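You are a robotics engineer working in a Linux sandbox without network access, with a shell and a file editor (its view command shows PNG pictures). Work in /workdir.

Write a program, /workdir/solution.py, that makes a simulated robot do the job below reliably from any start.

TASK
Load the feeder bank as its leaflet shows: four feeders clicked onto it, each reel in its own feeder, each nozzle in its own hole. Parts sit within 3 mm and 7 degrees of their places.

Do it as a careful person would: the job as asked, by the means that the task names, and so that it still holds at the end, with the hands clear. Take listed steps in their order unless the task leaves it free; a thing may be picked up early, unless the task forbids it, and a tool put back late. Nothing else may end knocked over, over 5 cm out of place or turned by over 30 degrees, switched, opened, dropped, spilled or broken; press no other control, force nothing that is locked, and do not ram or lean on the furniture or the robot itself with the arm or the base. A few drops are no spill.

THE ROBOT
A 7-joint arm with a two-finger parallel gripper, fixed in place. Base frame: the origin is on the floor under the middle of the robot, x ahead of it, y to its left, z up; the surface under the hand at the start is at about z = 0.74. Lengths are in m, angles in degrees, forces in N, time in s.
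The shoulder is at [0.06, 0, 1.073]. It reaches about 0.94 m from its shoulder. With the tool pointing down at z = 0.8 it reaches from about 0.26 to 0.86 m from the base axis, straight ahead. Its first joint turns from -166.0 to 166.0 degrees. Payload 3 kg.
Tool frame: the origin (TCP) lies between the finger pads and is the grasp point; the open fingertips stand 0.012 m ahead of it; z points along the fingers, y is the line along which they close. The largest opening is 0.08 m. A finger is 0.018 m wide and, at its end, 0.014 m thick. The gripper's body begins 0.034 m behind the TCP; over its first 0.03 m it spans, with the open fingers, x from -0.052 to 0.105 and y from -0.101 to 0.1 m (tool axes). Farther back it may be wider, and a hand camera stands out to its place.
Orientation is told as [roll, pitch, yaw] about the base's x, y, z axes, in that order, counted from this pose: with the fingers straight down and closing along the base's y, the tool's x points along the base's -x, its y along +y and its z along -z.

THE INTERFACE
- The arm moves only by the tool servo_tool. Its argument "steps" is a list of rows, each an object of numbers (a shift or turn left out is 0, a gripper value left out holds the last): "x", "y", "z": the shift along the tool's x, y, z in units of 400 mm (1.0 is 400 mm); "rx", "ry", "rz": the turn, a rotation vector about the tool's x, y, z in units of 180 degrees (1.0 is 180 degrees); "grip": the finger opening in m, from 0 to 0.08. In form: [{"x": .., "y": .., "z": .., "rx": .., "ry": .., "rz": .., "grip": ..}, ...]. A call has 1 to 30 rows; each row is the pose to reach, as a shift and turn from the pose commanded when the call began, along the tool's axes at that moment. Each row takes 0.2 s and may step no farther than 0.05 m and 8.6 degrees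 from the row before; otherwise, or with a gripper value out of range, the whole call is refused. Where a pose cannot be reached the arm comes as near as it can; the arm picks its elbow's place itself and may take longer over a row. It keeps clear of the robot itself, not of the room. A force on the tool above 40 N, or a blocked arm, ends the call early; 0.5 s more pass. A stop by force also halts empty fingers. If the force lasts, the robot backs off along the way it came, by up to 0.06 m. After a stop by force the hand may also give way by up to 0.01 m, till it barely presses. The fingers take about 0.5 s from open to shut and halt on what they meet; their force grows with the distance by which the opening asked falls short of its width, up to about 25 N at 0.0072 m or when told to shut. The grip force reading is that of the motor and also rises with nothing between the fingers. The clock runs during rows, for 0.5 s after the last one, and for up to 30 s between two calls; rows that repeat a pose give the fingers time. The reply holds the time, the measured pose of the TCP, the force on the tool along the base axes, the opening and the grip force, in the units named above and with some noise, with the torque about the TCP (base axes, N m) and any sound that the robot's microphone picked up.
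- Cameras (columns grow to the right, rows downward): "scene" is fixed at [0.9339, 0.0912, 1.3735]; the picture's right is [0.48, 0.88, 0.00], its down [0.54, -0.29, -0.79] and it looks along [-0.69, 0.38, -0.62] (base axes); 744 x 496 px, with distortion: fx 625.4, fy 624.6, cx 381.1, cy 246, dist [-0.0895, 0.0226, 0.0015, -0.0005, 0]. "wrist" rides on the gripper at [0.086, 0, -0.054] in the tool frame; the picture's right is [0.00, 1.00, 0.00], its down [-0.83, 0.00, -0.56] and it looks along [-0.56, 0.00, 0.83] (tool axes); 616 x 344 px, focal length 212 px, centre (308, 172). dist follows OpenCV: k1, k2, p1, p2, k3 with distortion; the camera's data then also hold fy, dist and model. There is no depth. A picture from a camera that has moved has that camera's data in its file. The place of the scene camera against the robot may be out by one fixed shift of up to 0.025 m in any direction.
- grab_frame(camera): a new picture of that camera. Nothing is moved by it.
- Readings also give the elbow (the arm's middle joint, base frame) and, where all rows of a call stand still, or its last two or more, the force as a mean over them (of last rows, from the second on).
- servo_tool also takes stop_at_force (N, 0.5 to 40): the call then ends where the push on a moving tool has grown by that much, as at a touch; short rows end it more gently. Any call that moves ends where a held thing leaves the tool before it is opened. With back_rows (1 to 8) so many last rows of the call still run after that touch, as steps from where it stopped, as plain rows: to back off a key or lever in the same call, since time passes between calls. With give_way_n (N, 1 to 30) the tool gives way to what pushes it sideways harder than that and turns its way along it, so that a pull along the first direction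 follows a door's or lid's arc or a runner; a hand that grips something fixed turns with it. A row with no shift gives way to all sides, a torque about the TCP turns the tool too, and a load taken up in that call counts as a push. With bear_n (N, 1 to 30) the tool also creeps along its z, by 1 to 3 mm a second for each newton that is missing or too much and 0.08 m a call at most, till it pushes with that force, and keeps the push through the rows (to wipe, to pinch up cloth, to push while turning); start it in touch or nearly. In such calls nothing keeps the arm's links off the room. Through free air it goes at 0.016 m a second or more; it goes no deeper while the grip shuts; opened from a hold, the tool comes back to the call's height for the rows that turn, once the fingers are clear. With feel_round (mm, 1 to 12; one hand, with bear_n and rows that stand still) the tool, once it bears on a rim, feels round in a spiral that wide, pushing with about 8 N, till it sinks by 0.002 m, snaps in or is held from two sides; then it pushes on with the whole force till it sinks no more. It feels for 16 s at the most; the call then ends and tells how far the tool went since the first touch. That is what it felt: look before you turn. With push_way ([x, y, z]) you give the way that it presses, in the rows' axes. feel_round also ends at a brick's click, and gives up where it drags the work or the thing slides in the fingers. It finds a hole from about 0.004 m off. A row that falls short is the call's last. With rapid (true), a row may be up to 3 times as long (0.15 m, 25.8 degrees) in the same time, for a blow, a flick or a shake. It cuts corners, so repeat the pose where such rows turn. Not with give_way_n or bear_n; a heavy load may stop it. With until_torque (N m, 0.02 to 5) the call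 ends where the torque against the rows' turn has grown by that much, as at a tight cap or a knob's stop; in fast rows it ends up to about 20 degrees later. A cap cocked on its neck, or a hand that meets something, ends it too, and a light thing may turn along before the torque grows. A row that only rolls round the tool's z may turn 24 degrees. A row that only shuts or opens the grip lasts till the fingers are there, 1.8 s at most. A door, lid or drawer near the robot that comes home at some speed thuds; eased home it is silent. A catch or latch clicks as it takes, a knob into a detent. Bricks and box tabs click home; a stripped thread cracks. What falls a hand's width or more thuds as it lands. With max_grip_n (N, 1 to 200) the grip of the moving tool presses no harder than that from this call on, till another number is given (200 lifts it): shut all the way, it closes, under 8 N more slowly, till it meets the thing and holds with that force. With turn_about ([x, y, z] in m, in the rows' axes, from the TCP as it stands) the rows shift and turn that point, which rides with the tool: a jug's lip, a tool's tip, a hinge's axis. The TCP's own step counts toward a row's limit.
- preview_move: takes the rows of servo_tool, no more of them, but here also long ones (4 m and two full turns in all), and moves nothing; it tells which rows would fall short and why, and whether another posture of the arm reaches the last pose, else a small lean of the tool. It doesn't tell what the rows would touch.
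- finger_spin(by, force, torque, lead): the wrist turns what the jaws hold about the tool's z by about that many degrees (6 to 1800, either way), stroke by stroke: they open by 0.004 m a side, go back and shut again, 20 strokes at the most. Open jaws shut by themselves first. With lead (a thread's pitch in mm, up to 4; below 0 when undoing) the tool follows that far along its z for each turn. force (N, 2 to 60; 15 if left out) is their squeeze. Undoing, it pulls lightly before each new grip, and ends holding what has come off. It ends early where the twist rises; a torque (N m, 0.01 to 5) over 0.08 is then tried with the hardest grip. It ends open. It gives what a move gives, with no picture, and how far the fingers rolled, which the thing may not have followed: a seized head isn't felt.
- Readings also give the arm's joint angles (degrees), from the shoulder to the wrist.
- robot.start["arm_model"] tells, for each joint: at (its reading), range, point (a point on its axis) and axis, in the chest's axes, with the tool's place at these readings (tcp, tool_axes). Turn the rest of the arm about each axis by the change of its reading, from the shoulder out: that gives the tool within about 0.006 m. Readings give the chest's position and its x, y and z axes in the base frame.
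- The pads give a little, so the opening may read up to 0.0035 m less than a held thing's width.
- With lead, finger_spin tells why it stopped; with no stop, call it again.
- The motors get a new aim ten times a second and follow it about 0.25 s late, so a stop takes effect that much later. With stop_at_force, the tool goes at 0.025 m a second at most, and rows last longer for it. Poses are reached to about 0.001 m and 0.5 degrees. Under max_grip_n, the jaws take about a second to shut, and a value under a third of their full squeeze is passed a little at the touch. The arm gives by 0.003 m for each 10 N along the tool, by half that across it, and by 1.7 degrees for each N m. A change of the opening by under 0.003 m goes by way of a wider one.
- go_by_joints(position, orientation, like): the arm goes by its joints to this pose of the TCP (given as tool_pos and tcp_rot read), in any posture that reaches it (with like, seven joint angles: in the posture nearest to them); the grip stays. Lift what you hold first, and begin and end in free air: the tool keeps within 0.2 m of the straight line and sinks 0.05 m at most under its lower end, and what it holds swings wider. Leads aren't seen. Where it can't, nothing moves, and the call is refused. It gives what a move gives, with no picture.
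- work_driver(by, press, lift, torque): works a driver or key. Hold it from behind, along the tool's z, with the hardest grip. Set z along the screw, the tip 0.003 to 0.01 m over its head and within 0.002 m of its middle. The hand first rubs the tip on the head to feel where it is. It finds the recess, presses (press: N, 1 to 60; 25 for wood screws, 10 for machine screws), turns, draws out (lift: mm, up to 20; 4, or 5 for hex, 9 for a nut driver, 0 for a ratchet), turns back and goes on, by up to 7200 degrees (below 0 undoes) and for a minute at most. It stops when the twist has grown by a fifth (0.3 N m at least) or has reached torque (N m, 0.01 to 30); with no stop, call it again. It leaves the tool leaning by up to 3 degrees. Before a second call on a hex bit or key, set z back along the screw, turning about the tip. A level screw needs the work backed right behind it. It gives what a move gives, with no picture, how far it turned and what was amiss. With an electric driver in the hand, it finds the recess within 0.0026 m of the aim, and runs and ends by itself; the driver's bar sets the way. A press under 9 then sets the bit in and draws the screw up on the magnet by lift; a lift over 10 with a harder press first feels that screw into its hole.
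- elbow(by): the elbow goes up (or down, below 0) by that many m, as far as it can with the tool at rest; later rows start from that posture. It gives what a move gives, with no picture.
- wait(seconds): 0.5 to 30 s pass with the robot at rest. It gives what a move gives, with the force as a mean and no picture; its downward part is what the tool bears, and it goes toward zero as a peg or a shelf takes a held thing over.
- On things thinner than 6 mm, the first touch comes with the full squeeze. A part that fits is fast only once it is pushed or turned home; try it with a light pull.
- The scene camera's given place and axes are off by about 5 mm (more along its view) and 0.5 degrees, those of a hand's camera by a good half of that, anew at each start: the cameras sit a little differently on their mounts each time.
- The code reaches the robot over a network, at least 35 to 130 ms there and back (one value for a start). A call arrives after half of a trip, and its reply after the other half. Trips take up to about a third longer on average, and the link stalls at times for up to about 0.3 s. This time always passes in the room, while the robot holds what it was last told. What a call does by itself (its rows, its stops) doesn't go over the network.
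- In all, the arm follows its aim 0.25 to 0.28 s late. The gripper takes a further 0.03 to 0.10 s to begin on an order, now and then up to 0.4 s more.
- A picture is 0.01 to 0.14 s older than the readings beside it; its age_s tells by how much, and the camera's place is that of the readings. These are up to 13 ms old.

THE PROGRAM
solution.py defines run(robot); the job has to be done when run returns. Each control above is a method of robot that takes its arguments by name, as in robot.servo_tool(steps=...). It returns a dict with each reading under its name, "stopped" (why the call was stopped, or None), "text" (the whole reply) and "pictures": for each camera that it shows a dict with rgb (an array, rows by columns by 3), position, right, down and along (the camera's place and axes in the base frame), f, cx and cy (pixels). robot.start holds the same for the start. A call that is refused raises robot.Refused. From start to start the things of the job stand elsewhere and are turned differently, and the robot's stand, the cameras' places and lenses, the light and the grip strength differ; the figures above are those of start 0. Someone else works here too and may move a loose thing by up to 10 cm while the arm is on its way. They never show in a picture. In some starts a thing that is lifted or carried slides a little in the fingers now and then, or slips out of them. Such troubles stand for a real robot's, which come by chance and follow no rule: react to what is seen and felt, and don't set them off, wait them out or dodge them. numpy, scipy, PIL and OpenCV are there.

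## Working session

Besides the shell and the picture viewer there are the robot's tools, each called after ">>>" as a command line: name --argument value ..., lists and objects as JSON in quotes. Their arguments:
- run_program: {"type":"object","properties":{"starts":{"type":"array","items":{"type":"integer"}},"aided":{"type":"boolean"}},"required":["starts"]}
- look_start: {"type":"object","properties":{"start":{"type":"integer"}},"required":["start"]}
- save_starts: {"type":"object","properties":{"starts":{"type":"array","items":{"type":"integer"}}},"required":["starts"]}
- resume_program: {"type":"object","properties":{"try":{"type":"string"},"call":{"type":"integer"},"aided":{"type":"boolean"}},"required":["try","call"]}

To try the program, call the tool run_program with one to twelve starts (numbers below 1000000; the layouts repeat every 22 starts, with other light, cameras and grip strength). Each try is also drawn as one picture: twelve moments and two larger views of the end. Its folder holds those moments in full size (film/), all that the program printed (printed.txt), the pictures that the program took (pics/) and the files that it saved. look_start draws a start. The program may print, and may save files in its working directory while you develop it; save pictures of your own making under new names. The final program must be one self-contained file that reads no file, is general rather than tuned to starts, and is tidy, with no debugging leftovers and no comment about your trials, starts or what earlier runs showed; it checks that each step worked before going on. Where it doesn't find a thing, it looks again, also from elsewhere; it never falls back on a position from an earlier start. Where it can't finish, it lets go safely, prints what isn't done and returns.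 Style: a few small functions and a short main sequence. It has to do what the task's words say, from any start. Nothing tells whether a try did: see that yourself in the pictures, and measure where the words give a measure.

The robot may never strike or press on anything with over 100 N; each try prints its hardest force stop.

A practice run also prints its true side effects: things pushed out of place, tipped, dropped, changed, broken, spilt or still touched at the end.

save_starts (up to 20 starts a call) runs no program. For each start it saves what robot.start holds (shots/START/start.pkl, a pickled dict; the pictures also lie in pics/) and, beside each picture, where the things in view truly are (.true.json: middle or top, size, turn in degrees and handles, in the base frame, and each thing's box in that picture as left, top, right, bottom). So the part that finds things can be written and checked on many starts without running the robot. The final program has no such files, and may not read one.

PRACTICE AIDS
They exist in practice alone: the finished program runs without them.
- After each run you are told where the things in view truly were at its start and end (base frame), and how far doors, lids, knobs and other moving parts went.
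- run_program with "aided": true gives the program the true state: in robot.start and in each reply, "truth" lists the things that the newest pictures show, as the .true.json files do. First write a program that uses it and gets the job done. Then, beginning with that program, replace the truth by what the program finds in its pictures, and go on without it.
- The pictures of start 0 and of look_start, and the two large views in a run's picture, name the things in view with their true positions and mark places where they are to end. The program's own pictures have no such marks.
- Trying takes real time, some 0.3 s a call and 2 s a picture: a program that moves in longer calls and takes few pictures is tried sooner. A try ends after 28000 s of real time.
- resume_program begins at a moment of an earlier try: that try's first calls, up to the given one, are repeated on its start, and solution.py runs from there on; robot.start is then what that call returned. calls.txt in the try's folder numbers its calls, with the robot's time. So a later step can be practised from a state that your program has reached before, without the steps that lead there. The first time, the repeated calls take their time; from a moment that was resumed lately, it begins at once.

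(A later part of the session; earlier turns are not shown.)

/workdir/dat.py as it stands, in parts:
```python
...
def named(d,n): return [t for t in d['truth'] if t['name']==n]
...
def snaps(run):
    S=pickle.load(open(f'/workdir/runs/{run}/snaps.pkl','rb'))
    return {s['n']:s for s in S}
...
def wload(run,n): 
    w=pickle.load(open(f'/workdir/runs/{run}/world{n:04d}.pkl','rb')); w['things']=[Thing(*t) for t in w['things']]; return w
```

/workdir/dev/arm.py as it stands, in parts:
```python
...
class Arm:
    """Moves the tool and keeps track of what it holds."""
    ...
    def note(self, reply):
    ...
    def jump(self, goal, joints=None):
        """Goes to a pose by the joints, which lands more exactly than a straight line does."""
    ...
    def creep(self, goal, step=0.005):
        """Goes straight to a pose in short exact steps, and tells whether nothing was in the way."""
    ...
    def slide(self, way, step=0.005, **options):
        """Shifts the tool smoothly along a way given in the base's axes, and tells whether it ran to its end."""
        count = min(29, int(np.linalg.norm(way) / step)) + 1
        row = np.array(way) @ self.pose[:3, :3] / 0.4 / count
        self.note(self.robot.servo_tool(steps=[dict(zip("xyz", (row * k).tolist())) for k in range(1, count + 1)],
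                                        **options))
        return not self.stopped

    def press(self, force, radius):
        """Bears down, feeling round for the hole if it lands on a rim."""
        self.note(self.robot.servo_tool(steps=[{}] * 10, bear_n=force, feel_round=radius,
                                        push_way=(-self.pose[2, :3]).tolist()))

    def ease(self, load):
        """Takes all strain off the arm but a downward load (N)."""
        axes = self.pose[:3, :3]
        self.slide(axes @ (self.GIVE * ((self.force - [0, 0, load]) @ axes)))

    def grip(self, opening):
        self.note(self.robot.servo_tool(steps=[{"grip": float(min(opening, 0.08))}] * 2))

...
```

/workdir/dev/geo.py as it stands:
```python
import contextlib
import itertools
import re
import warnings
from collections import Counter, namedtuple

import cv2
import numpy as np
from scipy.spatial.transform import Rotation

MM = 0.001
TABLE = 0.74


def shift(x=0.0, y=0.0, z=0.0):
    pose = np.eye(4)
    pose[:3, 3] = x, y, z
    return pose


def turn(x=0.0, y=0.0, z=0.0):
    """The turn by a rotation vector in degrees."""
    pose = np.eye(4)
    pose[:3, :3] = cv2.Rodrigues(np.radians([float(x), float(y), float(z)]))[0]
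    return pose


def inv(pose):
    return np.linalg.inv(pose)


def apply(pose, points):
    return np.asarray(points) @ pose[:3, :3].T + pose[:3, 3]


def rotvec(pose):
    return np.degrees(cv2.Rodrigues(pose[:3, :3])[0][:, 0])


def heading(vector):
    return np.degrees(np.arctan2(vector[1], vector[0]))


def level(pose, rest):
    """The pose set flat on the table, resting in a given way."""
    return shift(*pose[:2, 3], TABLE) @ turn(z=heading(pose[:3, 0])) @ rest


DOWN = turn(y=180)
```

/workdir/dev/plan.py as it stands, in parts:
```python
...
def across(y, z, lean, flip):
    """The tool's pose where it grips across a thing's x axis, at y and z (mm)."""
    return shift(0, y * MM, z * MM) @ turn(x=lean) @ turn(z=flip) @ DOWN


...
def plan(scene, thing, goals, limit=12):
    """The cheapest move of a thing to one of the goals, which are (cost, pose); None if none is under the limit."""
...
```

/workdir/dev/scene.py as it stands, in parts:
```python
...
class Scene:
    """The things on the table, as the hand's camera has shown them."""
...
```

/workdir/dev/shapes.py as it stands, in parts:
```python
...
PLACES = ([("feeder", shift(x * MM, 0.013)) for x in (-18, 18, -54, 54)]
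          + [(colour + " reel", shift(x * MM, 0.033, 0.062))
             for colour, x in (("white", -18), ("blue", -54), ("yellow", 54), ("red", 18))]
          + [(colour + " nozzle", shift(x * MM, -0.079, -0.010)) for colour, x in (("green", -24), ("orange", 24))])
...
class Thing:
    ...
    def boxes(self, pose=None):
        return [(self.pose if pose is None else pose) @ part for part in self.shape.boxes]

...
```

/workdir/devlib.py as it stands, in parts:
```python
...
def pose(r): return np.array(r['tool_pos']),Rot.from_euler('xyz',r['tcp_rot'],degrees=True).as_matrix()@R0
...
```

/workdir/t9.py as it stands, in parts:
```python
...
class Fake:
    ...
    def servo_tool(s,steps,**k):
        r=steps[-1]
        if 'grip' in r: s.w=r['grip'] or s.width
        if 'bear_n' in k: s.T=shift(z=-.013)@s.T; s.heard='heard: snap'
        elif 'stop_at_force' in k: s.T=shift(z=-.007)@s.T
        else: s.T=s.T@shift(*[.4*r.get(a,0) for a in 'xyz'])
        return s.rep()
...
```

```bash
cd /workdir; cat dev/exp4.py; for r in 009_start0 010_start0 011_start0 012_start0 013_start3; do echo "== $r"; cut -c1-250 runs/$r/printed.txt | head -60; done
```

```text
import pickle
def run(robot):
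    arm=Arm(robot); log=open('log.txt','w'); pics={}; n=[0]
    def L(tag,goal=None):
        r=arm.reply; e='' if goal is None else f" err {np.round((inv(goal)@arm.pose)[:3,3]*1000,1)} {np.round(rotvec(inv(goal)@arm.pose),1)}"
        print(tag,f"t{r['t']} z{r['tool_pos'][2]} F{r['force']} w{r['gripper_width']}{e} stop={(r['stopped'] or '')[:50]}",[l for l in r['text'].split('\n') if 'heard' in l or 'so far' in l],file=log,flush=True)
    def snap(n):
        g=robot.grab_frame(camera='wrist'); pics[n]=(g['pictures']['wrist'],arm.pose,arm.opening,g['truth']); return g['truth']
    def near(tr,T,name):
        t=min([t for t in tr if t['name']==name],key=lambda t:np.linalg.norm(t['centre']-T[:3,3])); print('   truth',t['centre'],t['yaw'],t['tilt'],t['foot_top_z'],file=log)
    def exact(T):
        arm.jump(T); e=(T-arm.pose)[:3,3]; arm.jump(shift(*e)@T); return shift(*e)
    tr=robot.start['truth']
    P=lambda t: shift(*t['centre'])@turn(z=t['yaw'])
    bank=shift(.365,.507,.762)
    fs=[shift(.199,.394,.799)@turn(z=-1)@shift(x=-.051+.034*k,y=.001) for k in range(4)]
    for k in (3,2,1,0):
        G=fs[k]@shift(y=-.006,z=-.004)@turn(z=90)@DOWN
        arm.jump(shift(z=.08)@G,arm.chain.solve(G)); arm.grip(.02)
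        b=exact(shift(z=.019)@G); L('above',G)
        arm.jump(b@shift(z=.013)@G); L('enter',G)
        arm.jump(b@G); L('down',G)
        arm.grip(0); L('shut',G)
        arm.line(shift(z=.012)@G,.004); arm.line(shift(z=.08)@G,.02); L('lift',shift(z=.08)@G)
        S=bank@shift(x=-.054+.036*k,y=.0135-.006,z=.046-.004)@turn(z=90)@DOWN
        arm.jump(shift(z=.07)@S); arm.jump(shift(z=.012)@S); L('over',S); snap(f'over{k}')
        arm.note(robot.servo_tool(steps=[{}]*10,bear_n=20,feel_round=4)); L('feel',S)
        arm.line(shift(z=.004)@arm.pose,.002,stop_at_force=6); L('pull',S)
        arm.grip(.021); L('open',S); arm.line(shift(z=.08)@S); L('away'); near(snap(f'away{k}'),S,'tape feeder')
    rs=sorted([t for t in tr if t['name']=='mini reel'],key=lambda t:t['centre'][0])
    for t,k in zip([rs[i] for i in (0,2,1,3)],(1,0,3,2)):
        G=P(t)@shift(z=.04)@turn(z=90)@DOWN
        arm.jump(shift(z=.10)@G,arm.chain.solve(G)); arm.grip(.02); arm.jump(shift(z=.03)@G); snap(f'rabove{k}')
        arm.line(G,.005,stop_at_force=6); L('rdown',G); arm.grip(0); L('shut',G)
        arm.line(shift(z=.13)@G,.02); L('lift')
        S=bank@shift(x=-.054+.036*k,y=.0135+.023,z=.05+.04)@turn(z=90)@DOWN
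        arm.jump(shift(z=.11)@S); arm.jump(shift(z=.052)@S); L('over',S); snap(f'rover{k}')
        arm.line(shift(z=-.004)@S,.002,stop_at_force=3); L('set',S)
        if not arm.reply['stopped']: arm.line(shift(z=-.02)@S,.002,stop_at_force=3); L('set',S)
        near(snap(f'rin{k}'),S,'mini reel')
        arm.grip(.02); L('open',S); arm.line(shift(z=.08)@S); near(snap(f'raway{k}'),S,'mini reel')
    for t,x in zip([t for t in tr if t['name']=='placer nozzle'],(-.024,.024)):
        G=shift(*t['centre'][:2],.772)@turn(z=90)@DOWN
        arm.jump(shift(z=.2)@G,arm.chain.solve(G)); arm.grip(.03); arm.jump(shift(z=.04)@G); snap(f'nabove{x}')
        arm.line(G,.005,stop_at_force=6); L('ndown',G); arm.grip(0); L('shut',G); snap(f'nshut{x}')
        arm.line(shift(z=.15)@G,.02); L('lift'); snap(f'nheld{x}')
        S=bank@shift(x=x,y=-.079,z=.032)@turn(z=90)@DOWN
        arm.jump(shift(z=.13)@S); arm.line(shift(z=.02)@S); arm.jump(shift(z=.003)@S); L('over',S); snap(f'nover{x}')
        arm.note(robot.servo_tool(steps=[{}]*10,bear_n=10,feel_round=3)); L('feel',S)
        near(snap(f'nin{x}'),S,'placer nozzle')
        arm.line(shift(z=.003)@arm.pose,.001,stop_at_force=3); L('pull',S)
        arm.note(robot.servo_tool(steps=[{}]*5,bear_n=10)); L('bear',S)
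        arm.grip(.02); L('open',S); arm.line(shift(z=.04)@S); near(snap(f'naway{x}'),S,'placer nozzle'); arm.line(shift(z=.15)@S)
    pickle.dump(pics,open('pics.pkl','wb'))
== 009_start0
== 010_start0
== 011_start0
== 012_start0
== 013_start3
```

```bash
cd /workdir; for r in 009_start0 010_start0 011_start0 012_start0 013_start3; do echo "== $r"; ls runs/$r; cut -c1-210 runs/$r/log.txt 2>/dev/null | head -48; done
```

```text
== 009_start0
calls.txt
film
film.png
log.txt
pics
pics.pkl
printed.txt
solution.py
open t4.5 z0.9148 F[0.1, -0.1, -0.1] M[0.03, 0.02, -0.01] w0.0207 gf0.0 stop=None snd=None
above t5.7 z0.8252 F[-0.2, 0.1, -0.3] M[0.01, 0.01, -0.01] w0.0207 gf0.1 err [-0.4 -0.2 -0.2] [-0.1 -0.3  0.2] stop=None snd=None
down t7.7 z0.7953 F[0.4, 0.4, -0.2] M[-0.01, -0.01, 0.01] w0.0207 gf0.1 err [ 1.3 -0.7 -0.3] [ 0.1  0.2 -0.1] stop=None snd=None
shut t9.4 z0.7953 F[-0.4, -0.5, -0.5] M[0.07, 0.01, -0.01] w0.0177 gf24.9 err [ 1.4 -0.6 -0.3] [ 0.   0.1 -0.2] stop=None snd=None
lift1 t10.8 z0.8156 F[0.0, 0.0, -1.4] M[0.04, 0.01, -0.03] w0.0177 gf25.1 err [-1.  -0.3 -0.6] [ 0.1  0.1 -0.2] stop=None snd=None
lift2 t12.0 z0.8751 F[-0.4, -0.5, -2.3] M[0.03, 0.0, -0.05] w0.0177 gf25.4 err [-0.5  0.8 -0.1] [-0.   0.2  0.2] stop=None snd=None
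wait t13.6 z0.8748 F[0.4, 0.7, -1.4] M[0.05, -0.04, 0.03] w0.0177 gf25.1 stop=None snd=None
[{'name': 'feeder bank', 'centre': [0.365, 0.507, 0.751], 'size': [0.156, 0.19, 0.022], 'yaw': 0.0, 'tilt': 0, 'foot_top_z': [0.74, 0.762]}, {'name': 'mini reel', 'centre': [0.594, 0.543, 0.793], 'size': [0.011
over t16.6 z0.8185 F[-0.6, 0.2, -2.4] M[0.03, 0.02, 0.02] w0.0177 gf24.5 err [  0.   -0.8 -15.5] [0.  0.  0.2] stop=None snd=None
push5 t18.4 z0.8124 F[-0.1, 0.8, 0.0] M[-0.15, 0.01, -0.03] w0.0177 gf24.5 err [ 0.   0.9 -9.4] [-0.1 -0.   0.2] stop=stopped in row 6: the force on the tool changed by as much as was asked; the commanded pose 
t: 18.4
tool_pos: [0.4181, 0.515, 0.8124]
tcp_rot: [0.1, 0.0, 89.8]
force: [-0.1, 0.8, 0.0]
wrist_torque: [-0.15, 0.01, -0.03]
gripper_width: 0.0177
gripper_force: 24.5
joint angles: [54.7, 35.1, 0.5, 109.4, -0.4, 35.6, -34.4]
elbow: [0.2049, 0.2057, 1.2836]
joints allow a turn about the tool's z of: [190.0, -210.0]
chest position: [-0.0, 0.0002, 1.0731]
chest axes: [[1.0, 0.0, 0.0], [0.0, 1.0, 0.0], [0.0, 0.0, 1.0]]
stopped in row 6: the force on the tool changed by as much as was asked; the commanded pose now lies on the row's line, as far along as the tool got
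push10 t19.7 z0.8124 F[0.1, -0.8, -0.4] M[0.1, 0.0, 0.0] w0.0177 gf24.6 err [-0.2  0.6 -9.4] [-0.1  0.  -0.3] stop=stopped in row 4: the force on the tool changed by as much as was asked; the commanded pose now
t: 19.7
tool_pos: [0.4184, 0.5152, 0.8124]
tcp_rot: [0.1, 0.0, 90.3]
force: [0.1, -0.8, -0.4]
wrist_torque: [0.1, 0.0, 0.0]
gripper_width: 0.0177
gripper_force: 24.6
joint angles: [54.5, 35.2, 0.7, 109.3, -0.6, 35.6, -34.8]
elbow: [0.2049, 0.2057, 1.2836]
joints allow a turn about the tool's z of: [190.0, -210.0]
chest position: [-0.0, 0.0002, 1.0731]
chest axes: [[1.0, 0.0, 0.0], [0.0, 1.0, 0.0], [0.0, 0.0, 1.0]]
stopped in row 4: the force on the tool changed by as much as was asked; the commanded pose now lies on the row's line, as far along as the tool got
push15 t21.5 z0.8122 F[-0.8, -0.9, 1.1] M[-0.19, 0.07, -0.02] w0.0177 gf24.8 err [-0.7  1.1 -9.2] [-0.1 -0.1 -0.3] stop=stopped in row 6: the force on the tool changed by as much as was asked; the commanded pos
t: 21.5
tool_pos: [0.4179, 0.5157, 0.8122]
tcp_rot: [0.1, -0.1, 90.3]
force: [-0.8, -0.9, 1.1]
wrist_torque: [-0.19, 0.07, -0.02]
gripper_width: 0.0177
gripper_force: 24.8
joint angles: [54.4, 35.2, 0.9, 109.3, -0.6, 35.5, -34.7]
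elbow: [0.2039, 0.2019, 1.2846]
joints allow a turn about the tool's z of: [190.0, -210.0]
== 010_start0
calls.txt
film
film.png
log.txt
pics
pics.pkl
printed.txt
solution.py
start t16.5 p[0.4194, 0.5147, 0.818] F[-0.8, -0.2, -2.2] M[0.03, -0.03, 0.01] w0.0179 err [  0.3  -0.4 -15. ] [ 0.  -0.1  0.1] stop=None []
still t17.5 p[0.419, 0.5147, 0.8179] F[-0.1, -0.1, -1.2] M[0.05, -0.01, -0.02] w0.0179 err [  0.3   0.  -14.9] [-0.1 -0.1  0.1] stop=None ['chest axes: [[1.0, 0.0, 0.0], [0.0, 1.0, 0.0], [0.0, 0.0, 1.0]]']
still t18.5 p[0.419, 0.5147, 0.8179] F[0.5, 0.4, -1.1] M[0.04, 0.01, -0.01] w0.0179 err [  0.3   0.  -14.9] [-0.1 -0.1  0.1] stop=None ['chest axes: [[1.0, 0.0, 0.0], [0.0, 1.0, 0.0], [0.0, 0.0, 1.0]]']
z t19.3 p[0.418, 0.5153, 0.8138] F[0.1, -0.1, -1.6] M[0.05, -0.01, 0.03] w0.0179 err [ -0.3   1.  -10.8] [ 0.  -0.1  0.1] stop=None []
feel t25.4 p[0.4193, 0.5197, 0.8044] F[0.1, 0.8, -0.1] M[-0.02, 0.0, -0.01] w0.0179 err [-4.7 -0.3 -1.4] [ 0.1 -0.1 -0.3] stop=stopped in row 10: it sank and bears again, or is held from two sides; the commande
[{'name': 'tape feeder', 'centre': [0.419, 0.52, 0.781], 'size': [0.018, 0.152, 0.054], 'yaw': 0.0, 'tilt': 0, 'foot_top_z': [0.754, 0.808]}]
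bear t28.1 p[0.4193, 0.5197, 0.8044] F[-6.3, -9.1, 22.2] M[-0.13, 0.05, -0.01] w0.0179 err [-4.7 -0.3 -1.4] [ 0.3 -0.2 -0.2] stop=None ['chest axes: [[1.0, 0.0, 0.0005], [0.0, 1.0, 0.0006], [-0.0005, -0.0006, 1
[{'name': 'tape feeder', 'centre': [0.419, 0.52, 0.781], 'size': [0.018, 0.152, 0.054], 'yaw': 0.0, 'tilt': 0, 'foot_top_z': [0.754, 0.808]}]
pull t30.3 p[0.4193, 0.5197, 0.8044] F[-2.0, 1.2, -2.9] M[0.07, -0.09, -0.02] w0.0179 err [-4.7 -0.3 -1.4] [ 0.3 -0.2 -0.2] stop=None []
[{'name': 'tape feeder', 'centre': [0.419, 0.52, 0.781], 'size': [0.018, 0.152, 0.054], 'yaw': 0.0, 'tilt': 0, 'foot_top_z': [0.754, 0.808]}]
== 011_start0
calls.txt
film
film.png
log.txt
pics
printed.txt
solution.py
jump [-0.1  0.2  0.3] [-0.1  0.1  0.1] [0.2499, 0.3932, 0.9503]
 2 0.000 [-0.2  0.   0. ] [-0.1  0.1  0.1] [0.2498, 0.393, 0.95]
 2 0.004 [ 0.9 -0.2 -0.6] [-0.1  0.1  0.1] [0.2509, 0.3928, 0.9454]
 2 0.000 [ 0.8 -0.3 -0.4] [-0.1  0.1  0.1] [0.2508, 0.3927, 0.9456]
 1 0.004 [ 0.7 -0.4 -0.7] [-0.1  0.1  0.1] [0.2507, 0.3926, 0.9413]
 2 0.000 [ 0.7 -0.3 -0.5] [-0.1  0.1  0.1] [0.2507, 0.3927, 0.9415]
 5 0.005 [-0.2  0.4 -0.2] [-0.1  0.1  0.1] [0.2498, 0.3934, 0.9368]
 2 0.000 [-0.2  0.4 -0.1] [-0.1  0.1  0.1] [0.2498, 0.3934, 0.9369]
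 5 0.010 [-0.3 -0.4  0.2] [-0.1  0.1  0.1] [0.2497, 0.3926, 0.9272]
 2 0.000 [-0.3 -0.3  0.4] [-0.1  0.1  0.1] [0.2497, 0.3927, 0.9274]
10 0.010 [ 0.3 -0.5 -0.5] [-0.1  0.1  0.1] [0.2503, 0.3925, 0.9165]
 2 0.000 [ 0.3 -0.5 -0.3] [-0.1  0.1  0.1] [0.2503, 0.3925, 0.9167]
jump     [-0.3  0.1  0.2] [-0.1  0.1  0.1] [0.2497, 0.3931, 0.9152]
jump     [-0.2  0.2  0.3] [-0.1  0.1  0.1] [0.2498, 0.3932, 0.9133]
jump     [-0.4  0.   0.1] [-0.1  0.1  0.1] [0.2496, 0.393, 0.9111]
jump     [-0.4  0.1  0. ] [-0.1  0.1  0.1] [0.2496, 0.3931, 0.909]

jump [0.4 0.3 0.8] [0.1 0.  0. ] [0.5004, 0.2003, 0.9508]
 2 0.000 [0.1 0.3 0.7] [0.1 0.  0. ] [0.5001, 0.2003, 0.9507]
 2 0.004 [ 0.1  0.3 -0.4] [0.  0.1 0. ] [0.5001, 0.2003, 0.9456]
 2 0.000 [ 0.1  0.3 -0.2] [0.1 0.  0. ] [0.5001, 0.2003, 0.9458]
 1 0.004 [0.3 0.1 0.4] [0.  0.1 0. ] [0.5003, 0.2001, 0.9424]
 2 0.000 [0.4 0.2 0.6] [0.1 0.  0. ] [0.5004, 0.2002, 0.9426]
 5 0.005 [-0.3 -0.6  0.1] [0.1 0.  0. ] [0.4997, 0.1994, 0.9371]
 2 0.000 [-0.2 -0.6  0.3] [0.1 0.  0. ] [0.4998, 0.1994, 0.9373]
 5 0.010 [-0.1 -0.3  0. ] [0.1 0.  0. ] [0.4999, 0.1997, 0.927]
 2 0.000 [-0.2 -0.2  0.1] [0.1 0.  0. ] [0.4998, 0.1998, 0.9271]
10 0.010 [-0.8  0.2 -0.4] [0.  0.1 0. ] [0.4992, 0.2002, 0.9166]
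 2 0.000 [-0.8  0.1 -0.6] [0.1 0.  0. ] [0.4992, 0.2001, 0.9164]
jump     [ 0.  -0.4  0.2] [0.1 0.  0. ] [0.5, 0.1996, 0.9152]
jump     [ 0.1 -0.2  0.4] [0.1 0.  0. ] [0.5001, 0.1998, 0.9134]
jump     [ 0.1 -0.2  0.1] [0.1 0.  0. ] [0.5001, 0.1998, 0.9111]
jump     [ 0.  -0.4  0.3] [0.1 0.  0. ] [0.5, 0.1996, 0.9093]

jump [ 0.  -0.2  0.1] [0.  0.  0.1] [0.7, -0.0002, 0.9501]
 2 0.000 [ 0.  -0.1  0.2] [0.  0.  0.1] [0.7, -0.0001, 0.9502]
 2 0.004 [0.2 0.2 0.4] [0.  0.  0.1] [0.7002, 0.0002, 0.9464]
 2 0.000 [0.3 0.7 0.5] [0.  0.  0.1] [0.7003, 0.0007, 0.9465]
 1 0.004 [-0.1 -0.5  0.5] [ 0.1 -0.1  0.1] [0.6999, -0.0005, 0.9425]
 2 0.000 [-0.1 -0.4  0.7] [0.  0.  0.1] [0.6999, -0.0004, 0.9427]
 5 0.005 [ 0.2 -0.3 -0.1] [0.  0.  0.1] [0.7002, -0.0003, 0.9369]
 2 0.000 [ 0.2 -0.2  0.1] [0.  0.  0.1] [0.7002, -0.0002, 0.9371]
 5 0.010 [-1.1 -0.8  0.8] [0.  0.  0.1] [0.6989, -0.0008, 0.9278]
 2 0.000 [-1.1 -0.7  1. ] [0.  0.  0.1] [0.6989, -0.0007, 0.928]
10 0.010 [0.1 1.2 0.2] [0.  0.  0.1] [0.7001, 0.0012, 0.9172]
 2 0.000 [0.1 1.1 0.2] [0.  0.  0.1] [0.7001, 0.0011, 0.9172]
jump     [-0.5  0.1  0.3] [0.  0.  0.1] [0.6995, 0.0001, 0.9153]
jump     [-0.4  0.3  0. ] [0.  0.  0.1] [0.6996, 0.0003, 0.913]
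== 012_start0
calls.txt
film
film.png
log.txt
pics
pics.pkl
printed.txt
solution.py
above t6.4 z0.8141 F[-0.2, -0.9, 0.4] w0.0197 err [  0.3  -0.7 -19.1] [-0.1 -0.   0.2] stop= []
enter t7.2 z0.8084 F[-0.2, 0.3, -0.3] w0.0197 err [  0.2  -0.8 -13.4] [-0.1 -0.   0.2] stop= []
down t8.1 z0.7953 F[0.8, -0.7, -0.2] w0.0197 err [ 0.4 -0.8 -0.3] [-0.1 -0.   0.2] stop= []
shut t9.7 z0.7956 F[0.2, 1.3, 0.4] w0.0179 err [ 0.2  0.2 -0.6] [-0.1 -0.   0.2] stop= []
lift t12.2 z0.8744 F[-0.5, 0.2, -1.4] w0.0179 err [ 0.3 -1.7  0.6] [0.4 0.1 0.2] stop= []
over t15.3 z0.8164 F[-0.3, 0.2, -1.9] w0.0179 err [ -0.3  -0.6 -12.4] [ 0.2 -0.2  0.2] stop= []
feel t18.3 z0.8045 F[0.2, 0.6, 0.3] w0.0179 err [-0.4 -0.4 -0.5] [-0.2 -0.2 -0. ] stop=stopped in row 10: it sank and bears again, or is  ['heard: snap']
pull t19.4 z0.8093 F[-0.2, -2.1, -0.9] w0.0179 err [-0.4 -0.5 -5.3] [-0.1 -0.2  0.1] stop= ['heard: pop']
open t20.4 z0.8084 F[0.6, 0.3, -0.4] w0.0207 err [-0.6 -0.4 -4.4] [-0.1 -0.2  0.1] stop= []
away t21.8 z0.8829 F[-0.1, 0.0, -1.1] w0.0207 stop= []
   truth [0.419, 0.52, 0.782] 0.0 1 [0.754, 0.81]
above t26.9 z0.8141 F[-0.6, -0.1, 0.0] w0.0207 err [  0.1  -0.2 -19.1] [-0.  0. -0.] stop= []
enter t27.7 z0.8079 F[0.3, -0.6, -0.5] w0.0207 err [  0.1  -0.3 -12.9] [-0.  0. -0.] stop= []
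down t28.6 z0.7947 F[-0.5, -0.6, 0.2] w0.0207 err [-0.3 -0.6  0.3] [-0.  0. -0.] stop= []
shut t29.8 z0.7947 F[0.0, 0.5, 1.3] w0.0179 err [ 0.1 -0.3  0.3] [-0.   0.  -0.1] stop= []
lift t32.5 z0.874 F[0.7, 0.6, -2.7] w0.0179 err [-0.3 -1.5  1. ] [-0.  0. -0.] stop= []
over t35.5 z0.8162 F[0.3, 0.1, -2.6] w0.0179 err [ -0.5  -0.4 -12.2] [-0.2 -0.   0.2] stop= []
feel t38.0 z0.8035 F[-0.9, -0.5, 0.2] w0.0179 err [-0.6 -0.1  0.5] [-0.1  0.1  0.2] stop=stopped in row 10: it sank and bears again, or is  ['heard: snap']
pull t39.3 z0.8049 F[-0.9, 0.0, -1.4] w0.0179 err [-0.8 -0.6 -0.9] [-0.1 -0.   0.2] stop=stopped in row 3: the force on the tool changed by ['heard: pop']
open t40.3 z0.8036 F[-0.9, 0.2, -0.3] w0.0209 err [-0.6 -0.3  0.4] [-0.1 -0.   0.2] stop= []
away t41.9 z0.8837 F[-0.7, 0.5, -0.2] w0.0209 stop= []
   truth [0.383, 0.52, 0.782] 0.0 1 [0.754, 0.81]
above t47.0 z0.8138 F[0.8, 0.0, 0.0] w0.0209 err [ -0.6   0.1 -18.8] [-0.1  0.1 -0.3] stop= []
enter t47.8 z0.8083 F[0.0, -0.2, 0.1] w0.0209 err [ -0.8  -0.3 -13.3] [-0.1  0.1 -0.3] stop= []
down t48.7 z0.7952 F[-0.3, -0.1, 0.1] w0.0209 err [-0.9 -0.6 -0.2] [-0.1  0.1 -0.3] stop= []
shut t49.9 z0.7951 F[0.8, 0.8, 0.0] w0.0178 err [-0.  -0.2 -0.1] [-0.1  0.1  0.2] stop= []
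lift t52.5 z0.8756 F[-0.3, -0.6, -1.8] w0.0178 err [ 0.8  0.8 -0.6] [-0.1 -0.   0.2] stop= []
over t55.3 z0.816 F[-0.1, -0.2, -1.7] w0.0178 err [ -0.3   0.1 -12. ] [ 0.  -0.1  0.2] stop= []
feel t58.1 z0.8043 F[0.1, 1.3, -0.7] w0.0178 err [-0.8 -0.1 -0.3] [0.  0.  0.1] stop=stopped in row 10: it sank and bears again, or is  ['heard: snap']
pull t59.4 z0.8044 F[1.0, 0.2, -2.9] w0.0178 err [-0.8 -0.1 -0.4] [0.  0.  0.1] stop=stopped in row 3: the force on the tool changed by []
open t60.6 z0.8044 F[-0.5, -0.7, 0.0] w0.0208 err [-0.8 -0.1 -0.4] [0.  0.  0.1] stop= []
away t62.0 z0.8838 F[0.3, 0.5, -0.9] w0.0208 stop= []
   truth [0.347, 0.52, 0.781] 0.0 0 [0.754, 0.808]
above t67.0 z0.8133 F[-0.3, 0.1, -0.2] w0.0208 err [ -0.2  -0.1 -18.3] [ 0.1 -0.1 -0.1] stop= []
enter t67.8 z0.8076 F[0.0, 0.1, 0.8] w0.0208 err [ -0.2  -0.3 -12.6] [ 0.1 -0.  -0.1] stop= []
down t68.7 z0.795 F[-0.5, 0.3, 1.3] w0.0208 err [-0.1 -0.3  0. ] [ 0.1 -0.  -0.1] stop= []
shut t69.9 z0.7952 F[-0.6, -0.3, 1.7] w0.0179 err [-0.1 -0.1 -0.2] [ 0.1 -0.  -0.1] stop= []
lift t72.5 z0.8753 F[0.1, -0.1, -2.4] w0.0179 err [ 0.8 -0.3 -0.3] [-0.1  0.2 -0.1] stop= []
over t75.3 z0.8162 F[-0.5, -0.5, -2.0] w0.0179 err [ -0.3  -0.5 -12.2] [-0.2 -0.1 -0.1] stop= []
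feel t77.7 z0.8042 F[-0.1, 0.2, 0.0] w0.0179 err [-0.8  0.  -0.2] [-0.4  0.  -0.1] stop=stopped in row 9: it sank and bears again, or is h ['heard: snap']
pull t78.9 z0.8043 F[0.3, 0.5, -3.2] w0.0179 err [-0.8  0.  -0.3] [-0.4  0.  -0.1] stop=stopped in row 2: the force on the tool changed by []
open t79.9 z0.8044 F[0.0, 0.4, -0.5] w0.0211 err [-0.9 -0.1 -0.4] [-0.4  0.  -0.1] stop= ['heard: pop']
away t81.3 z0.8841 F[-0.4, -0.6, -0.7] w0.0211 stop= []
   truth [0.311, 0.52, 0.781] 0.0 0 [0.754, 0.808]
rdown t87.6 z0.8322 F[0.3, -0.3, -0.4] w0.0211 err [-0.6  0.1  0.8] [0.1 0.1 0.1] stop= []
shut t88.8 z0.8322 F[0.2, 0.1, 0.0] w0.0109 err [-1.3  0.4  0.8] [0.2 0.2 0.1] stop= []
lift t91.0 z0.9634 F[0.4, -0.6, 0.7] w0.0109 stop= []
over t93.5 z0.9037 F[0.4, 0.4, -0.4] w0.0109 err [  0.1   0.2 -51.7] [-0.1  0.1 -0.1] stop= []
== 013_start3
calls.txt
film
film.png
log.txt
pics
printed.txt
solution.py
[[-164.0, 164.0], [-99.0, 99.0], [-164.0, 164.0], [6.0, 174.0], [-164.0, 164.0], [-33.0, 179.0], [-209.0, 119.0]]
  0.4 -0.2 | -0.4 -0.1 | -0.3  0.0 | -0.3  0.0 |  0.2  0.1 |  0.3  0.1 |  0.3  0.1 |0.0204
  0.1  0.4 |  0.4 -3.2 |  0.5 -3.4 |  0.9 -5.9 |  1.6 -5.5 |  1.5 -7.4 |  1.2 -7.8 |0.0203
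 -0.0  0.2 |  0.1  0.1 |  0.1  0.1 |  0.1  0.1 |  0.2  0.1 |  0.5 -0.1 |  0.4 -0.1 |0.0203
  0.3 -0.2 |  0.0 -0.1 |  0.0 -0.1 |  0.0 -0.1 | -0.0 -0.1 |  0.1 -0.1 |  0.1 -0.1 |0.0198
  0.8  0.6 | -0.1 -0.0 | -0.2 -0.2 | -0.2 -0.2 | -0.0 -0.2 |  0.2 -0.3 |  0.2 -0.3 |0.0199
  0.1  0.4 | -0.3  0.5 | -0.2  0.5 |  0.6 -1.1 |  0.7 -0.7 |  0.2 -0.8 |  0.2 -0.5 |0.0202
 -0.9  0.0 | -0.3  0.4 | -0.3  0.5 | -0.1 -0.7 | -0.1 -0.7 | -0.1 -0.7 | -0.0 -0.8 |0.0201
 -0.2 -0.1 |  0.1 -0.1 | -0.1 -0.2 |  0.0 -0.2 |  0.2  0.0 |  0.1 -0.1 |  0.1 -0.1 |0.0201
 -0.2 -0.1 | -0.2 -0.4 | -0.3 -0.3 |  0.8  0.2 |  0.7  0.4 |  0.8  0.3 |  0.8  0.3 |0.02
 -0.0  0.7 | -0.3  0.3 | -0.3  0.3 | -0.4 -0.8 | -0.1 -0.8 | -0.0 -0.5 |  0.0 -0.4 |0.02
  0.3 -1.2 |  0.6 -0.0 |  0.5 -0.1 | -0.2  0.8 | -0.2  0.6 | -0.3  0.5 | -0.3  0.6 |0.0201
 -0.4  1.0 |  0.5  0.1 |  0.4 -0.0 |  0.4 -0.0 | -0.3 -0.3 | -0.4 -0.4 | -0.4 -0.3 |0.0199
  0.1 -0.5 |  0.4 -0.2 |  0.6 -0.2 | -0.1  0.3 | -0.2  0.2 | -0.3  0.2 | -0.2  0.2 |0.0199
  0.1 -0.1 |  0.3 -0.2 |  0.3 -0.2 |  0.3 -0.2 | -0.4 -0.3 | -0.6 -0.3 | -0.6 -0.3 |0.0202
```

```bash
cd /workdir; cat > mkstate.py <<'EOF'
from dat import *
def state(run,n):
    s=snaps(run)[n]; w=wload(run,int(sorted(glob.glob(f'/workdir/runs/{run}/world*'))[0][-8:-4]))
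    st={k:w['start'][k] for k in ('arm_model','chest position','chest axes')}
    conv=lambda o: {k:conv(v) for k,v in o.items()} if isinstance(o,dict) else np.asarray(o).tolist()
    return f"\nSTATE={dict(start=conv(st),things=[(n,P.tolist()) for n,P in s['things']],mount=s['mount'].tolist(),mat=s['mat'].tolist(),hand=s['hand'].tolist())!r}\n"
if __name__=='__main__': print(state(sys.argv[1],int(sys.argv[2])))
EOF
cat > dev/explib.py <<'EOF'

import pickle
_log=open('log.txt','w')
def V(x,d=1): return "["+" ".join(f"{v:.{d}f}" for v in np.ravel(x))+"]"
class Spy:
    def __init__(s,r): s.r,s.Refused=r,r.Refused; s.start={**STATE['start'],**r.start}; s.n=0; s.ref=np.eye(4); s.heard=[]; s.last=r.start
    def __getattr__(s,name):
        def call(**k):
            g=getattr(s.r,name)(**k); s.n+=1
            if name!='grab_frame': s.last=g; s.heard+=re.findall('heard: (.*)',g['text'])
            else: s.truth=g.get('truth',[]); s.pic=g['pictures']['wrist']
            return g
        return call
def setup(robot):
    spy=Spy(robot); arm=Arm(spy); sc=Scene(arm)
    sc.things=[Thing(n,np.array(P)) for n,P in STATE['things']]; sc.bank=sc.named('bank')[0]; sc.mount=np.array(STATE['mount']); sc.mat=np.array(STATE['mat'])
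    def L(tag):
        g=spy.last; R=spy.ref[:3,:3]; E=inv(spy.ref)@arm.pose
        print(f"{spy.n:3d} {tag:10s} t{g['t']:.1f} p{V(E[:3,3]*1000)} r{V(rotvec(E@inv(spy.rot)))} F{V(arm.force@R)} M{V(np.array(g['wrist_torque'])@R,2)} w{g['gripper_width']*1000:.1f}",spy.heard or '',(g['stopped'] or '')[:60],file=_log,flush=True); spy.heard=[]
    def T(name,P):
        spy.grab_frame(camera='wrist'); ts=[t for t in spy.truth if t['name']==name]
        if ts: t=min(ts,key=lambda t:np.linalg.norm(t['centre']-P[:3,3])); print('      truth',t['centre'],t['yaw'],t['tilt'],t['foot_top_z'],file=_log,flush=True)
    return spy,arm,sc,L,T
EOF
cat > dev/exp5.py <<'EOF'
def run(robot):
    spy,arm,sc,L,T=setup(robot)
    goal=sc.bank.pose@PLACES[2][1]; g=across(-5,40,0,90); H=goal@g
    spy.ref=goal@shift(*g[:3,3]); spy.rot=inv(spy.ref)@H
    ax=lambda x=0,y=0,z=0: goal[:3,:3]@np.array([x,y,z])*MM
    at=lambda x=0,y=0,z=0: shift(*ax(x,y,z))@H
    bear=lambda f,n=6: arm.note(spy.servo_tool(steps=[{}]*n,bear_n=f))
    L('start'); arm.creep(at(z=13)); L('over'); arm.press(20,4); L('feel'); T('tape feeder',goal)
    home=arm.pose
    bear(30,10); L('bear30'); arm.ease(4); L('ease')
    arm.grip(.0235); L('open'); T('tape feeder',goal)
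    arm.grip(0); L('shut')
    for z in np.arange(.5,6.1,.5): arm.jump(shift(z=z*MM)@home); L(f'up{z}')
    for z in np.arange(5,-8.1,-.5): arm.jump(shift(z=z*MM)@home); L(f'dn{z}')
    for z in np.arange(-7,6.1,.5): arm.jump(shift(z=z*MM)@home); L(f'up{z}')
    for x,y in ((0,0),(.7,0),(-.7,0),(0,.7),(0,-.7),(0,0),(1.4,0),(-1.4,0)):
        arm.jump(shift(*ax(x,y,13))@home); L(f'== {x},{y}')
        arm.press(20,4); L('feel'); bear(12); L('bear12'); arm.ease(4); L('ease'); arm.grip(.0235); L('open'); arm.grip(0); L('shut')
        arm.slide([0,0,.008],.001); L('lift')
    for k in range(3):
        arm.jump(shift(z=.013)@home); arm.press(8,4); L('== feel8'); arm.grip(.0235); L('open'); T('tape feeder',goal)
        arm.creep(at(z=35)); arm.grip(0); arm.creep(at(y=(-40,-40,-30)[k],z=30),.05); arm.creep(at(y=(-40,-40,-30)[k],z=22)); L('above')
        for f in (5,10,15,25): bear(f,10); L(f'tip{f}')
        arm.jump(at(y=(-40,-40,-30)[k],z=35)); L('off'); T('tape feeder',goal)
        arm.grip(.0235); arm.jump(shift(z=.035)@home); arm.creep(home); L('in'); arm.grip(0); L('shut'); arm.slide([0,0,.008],.001); L('lift')
EOF
cat > bexp.sh <<'EOF'
cd /workdir; python3 mkstate.py $1 $2 > dev/state.py; cd dev; cat geo.py boxes.py kin.py arm.py shapes.py see.py scene.py plan.py job.py state.py explib.py $3 > ../solution.py; python3 -m py_compile ../solution.py
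EOF
sh bexp.sh 014_start3 296 exp5.py; wc solution.py
```

```text
  995  6349 54667 solution.py
```

>>> resume_program --try "014_start3" --call 297 --aided true

```text
start 3: the program ran to its end; ended at 734 s after 230 calls; force stops 3, the hardest at 40 N; side effects: wj feeder2 is still touched; picture: runs/015_start3/film.png
truly, at the start (base frame, m): feeder bank middle [0.627, 0.027, 0.751], turned -44.0 degrees; mini reel middle [0.787, -0.083, 0.793], turned -45.0 degrees; mini reel middle [0.739, -0.035, 0.793], turned -45.0 degrees; mini reel middle [0.811, -0.107, 0.793], turned -45.0 degrees; mini reel middle [0.763, -0.059, 0.793], turned -45.0 degrees; placer nozzle middle [0.64, -0.166, 0.756], turned 99.0 degrees; placer nozzle middle [0.794, 0.023, 0.756], turned 112.0 degrees; tape feeder middle [0.406, 0.173, 0.772], turned -50.0 degrees; tape feeder middle [0.428, 0.147, 0.772], turned -50.0 degrees; tape feeder middle [0.45, 0.121, 0.772], turned -50.0 degrees; tape feeder middle [0.472, 0.095, 0.772], turned -50.0 degrees; feeder stand middle [0.439, 0.134, 0.746], turned -50.0 degrees; reel stand middle [0.753, -0.093, 0.751], turned -45.0 degrees
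truly, at the end (base frame, m): feeder bank middle [0.626, 0.027, 0.751], turned -44.0 degrees; mini reel middle [0.787, -0.083, 0.793], turned -45.0 degrees; mini reel middle [0.739, -0.035, 0.793], turned -45.0 degrees; mini reel middle [0.811, -0.107, 0.793], turned -45.0 degrees; mini reel middle [0.763, -0.059, 0.793], turned -45.0 degrees; placer nozzle middle [0.64, -0.166, 0.756], turned 99.0 degrees; placer nozzle middle [0.794, 0.023, 0.756], turned 112.0 degrees; tape feeder middle [0.648, 0.024, 0.781], turned -44.0 degrees; tape feeder middle [0.428, 0.147, 0.772], turned -50.0 degrees; tape feeder middle [0.596, 0.074, 0.788], turned -44.0 degrees; tape feeder middle [0.622, 0.049, 0.781], turned -44.0 degrees; feeder stand middle [0.439, 0.134, 0.746], turned -50.0 degrees; feeder bank leaflet middle [0.788, 0.201, 0.873], turned -45.0 degrees; reel stand middle [0.753, -0.093, 0.751], turned -45.0 degrees
```

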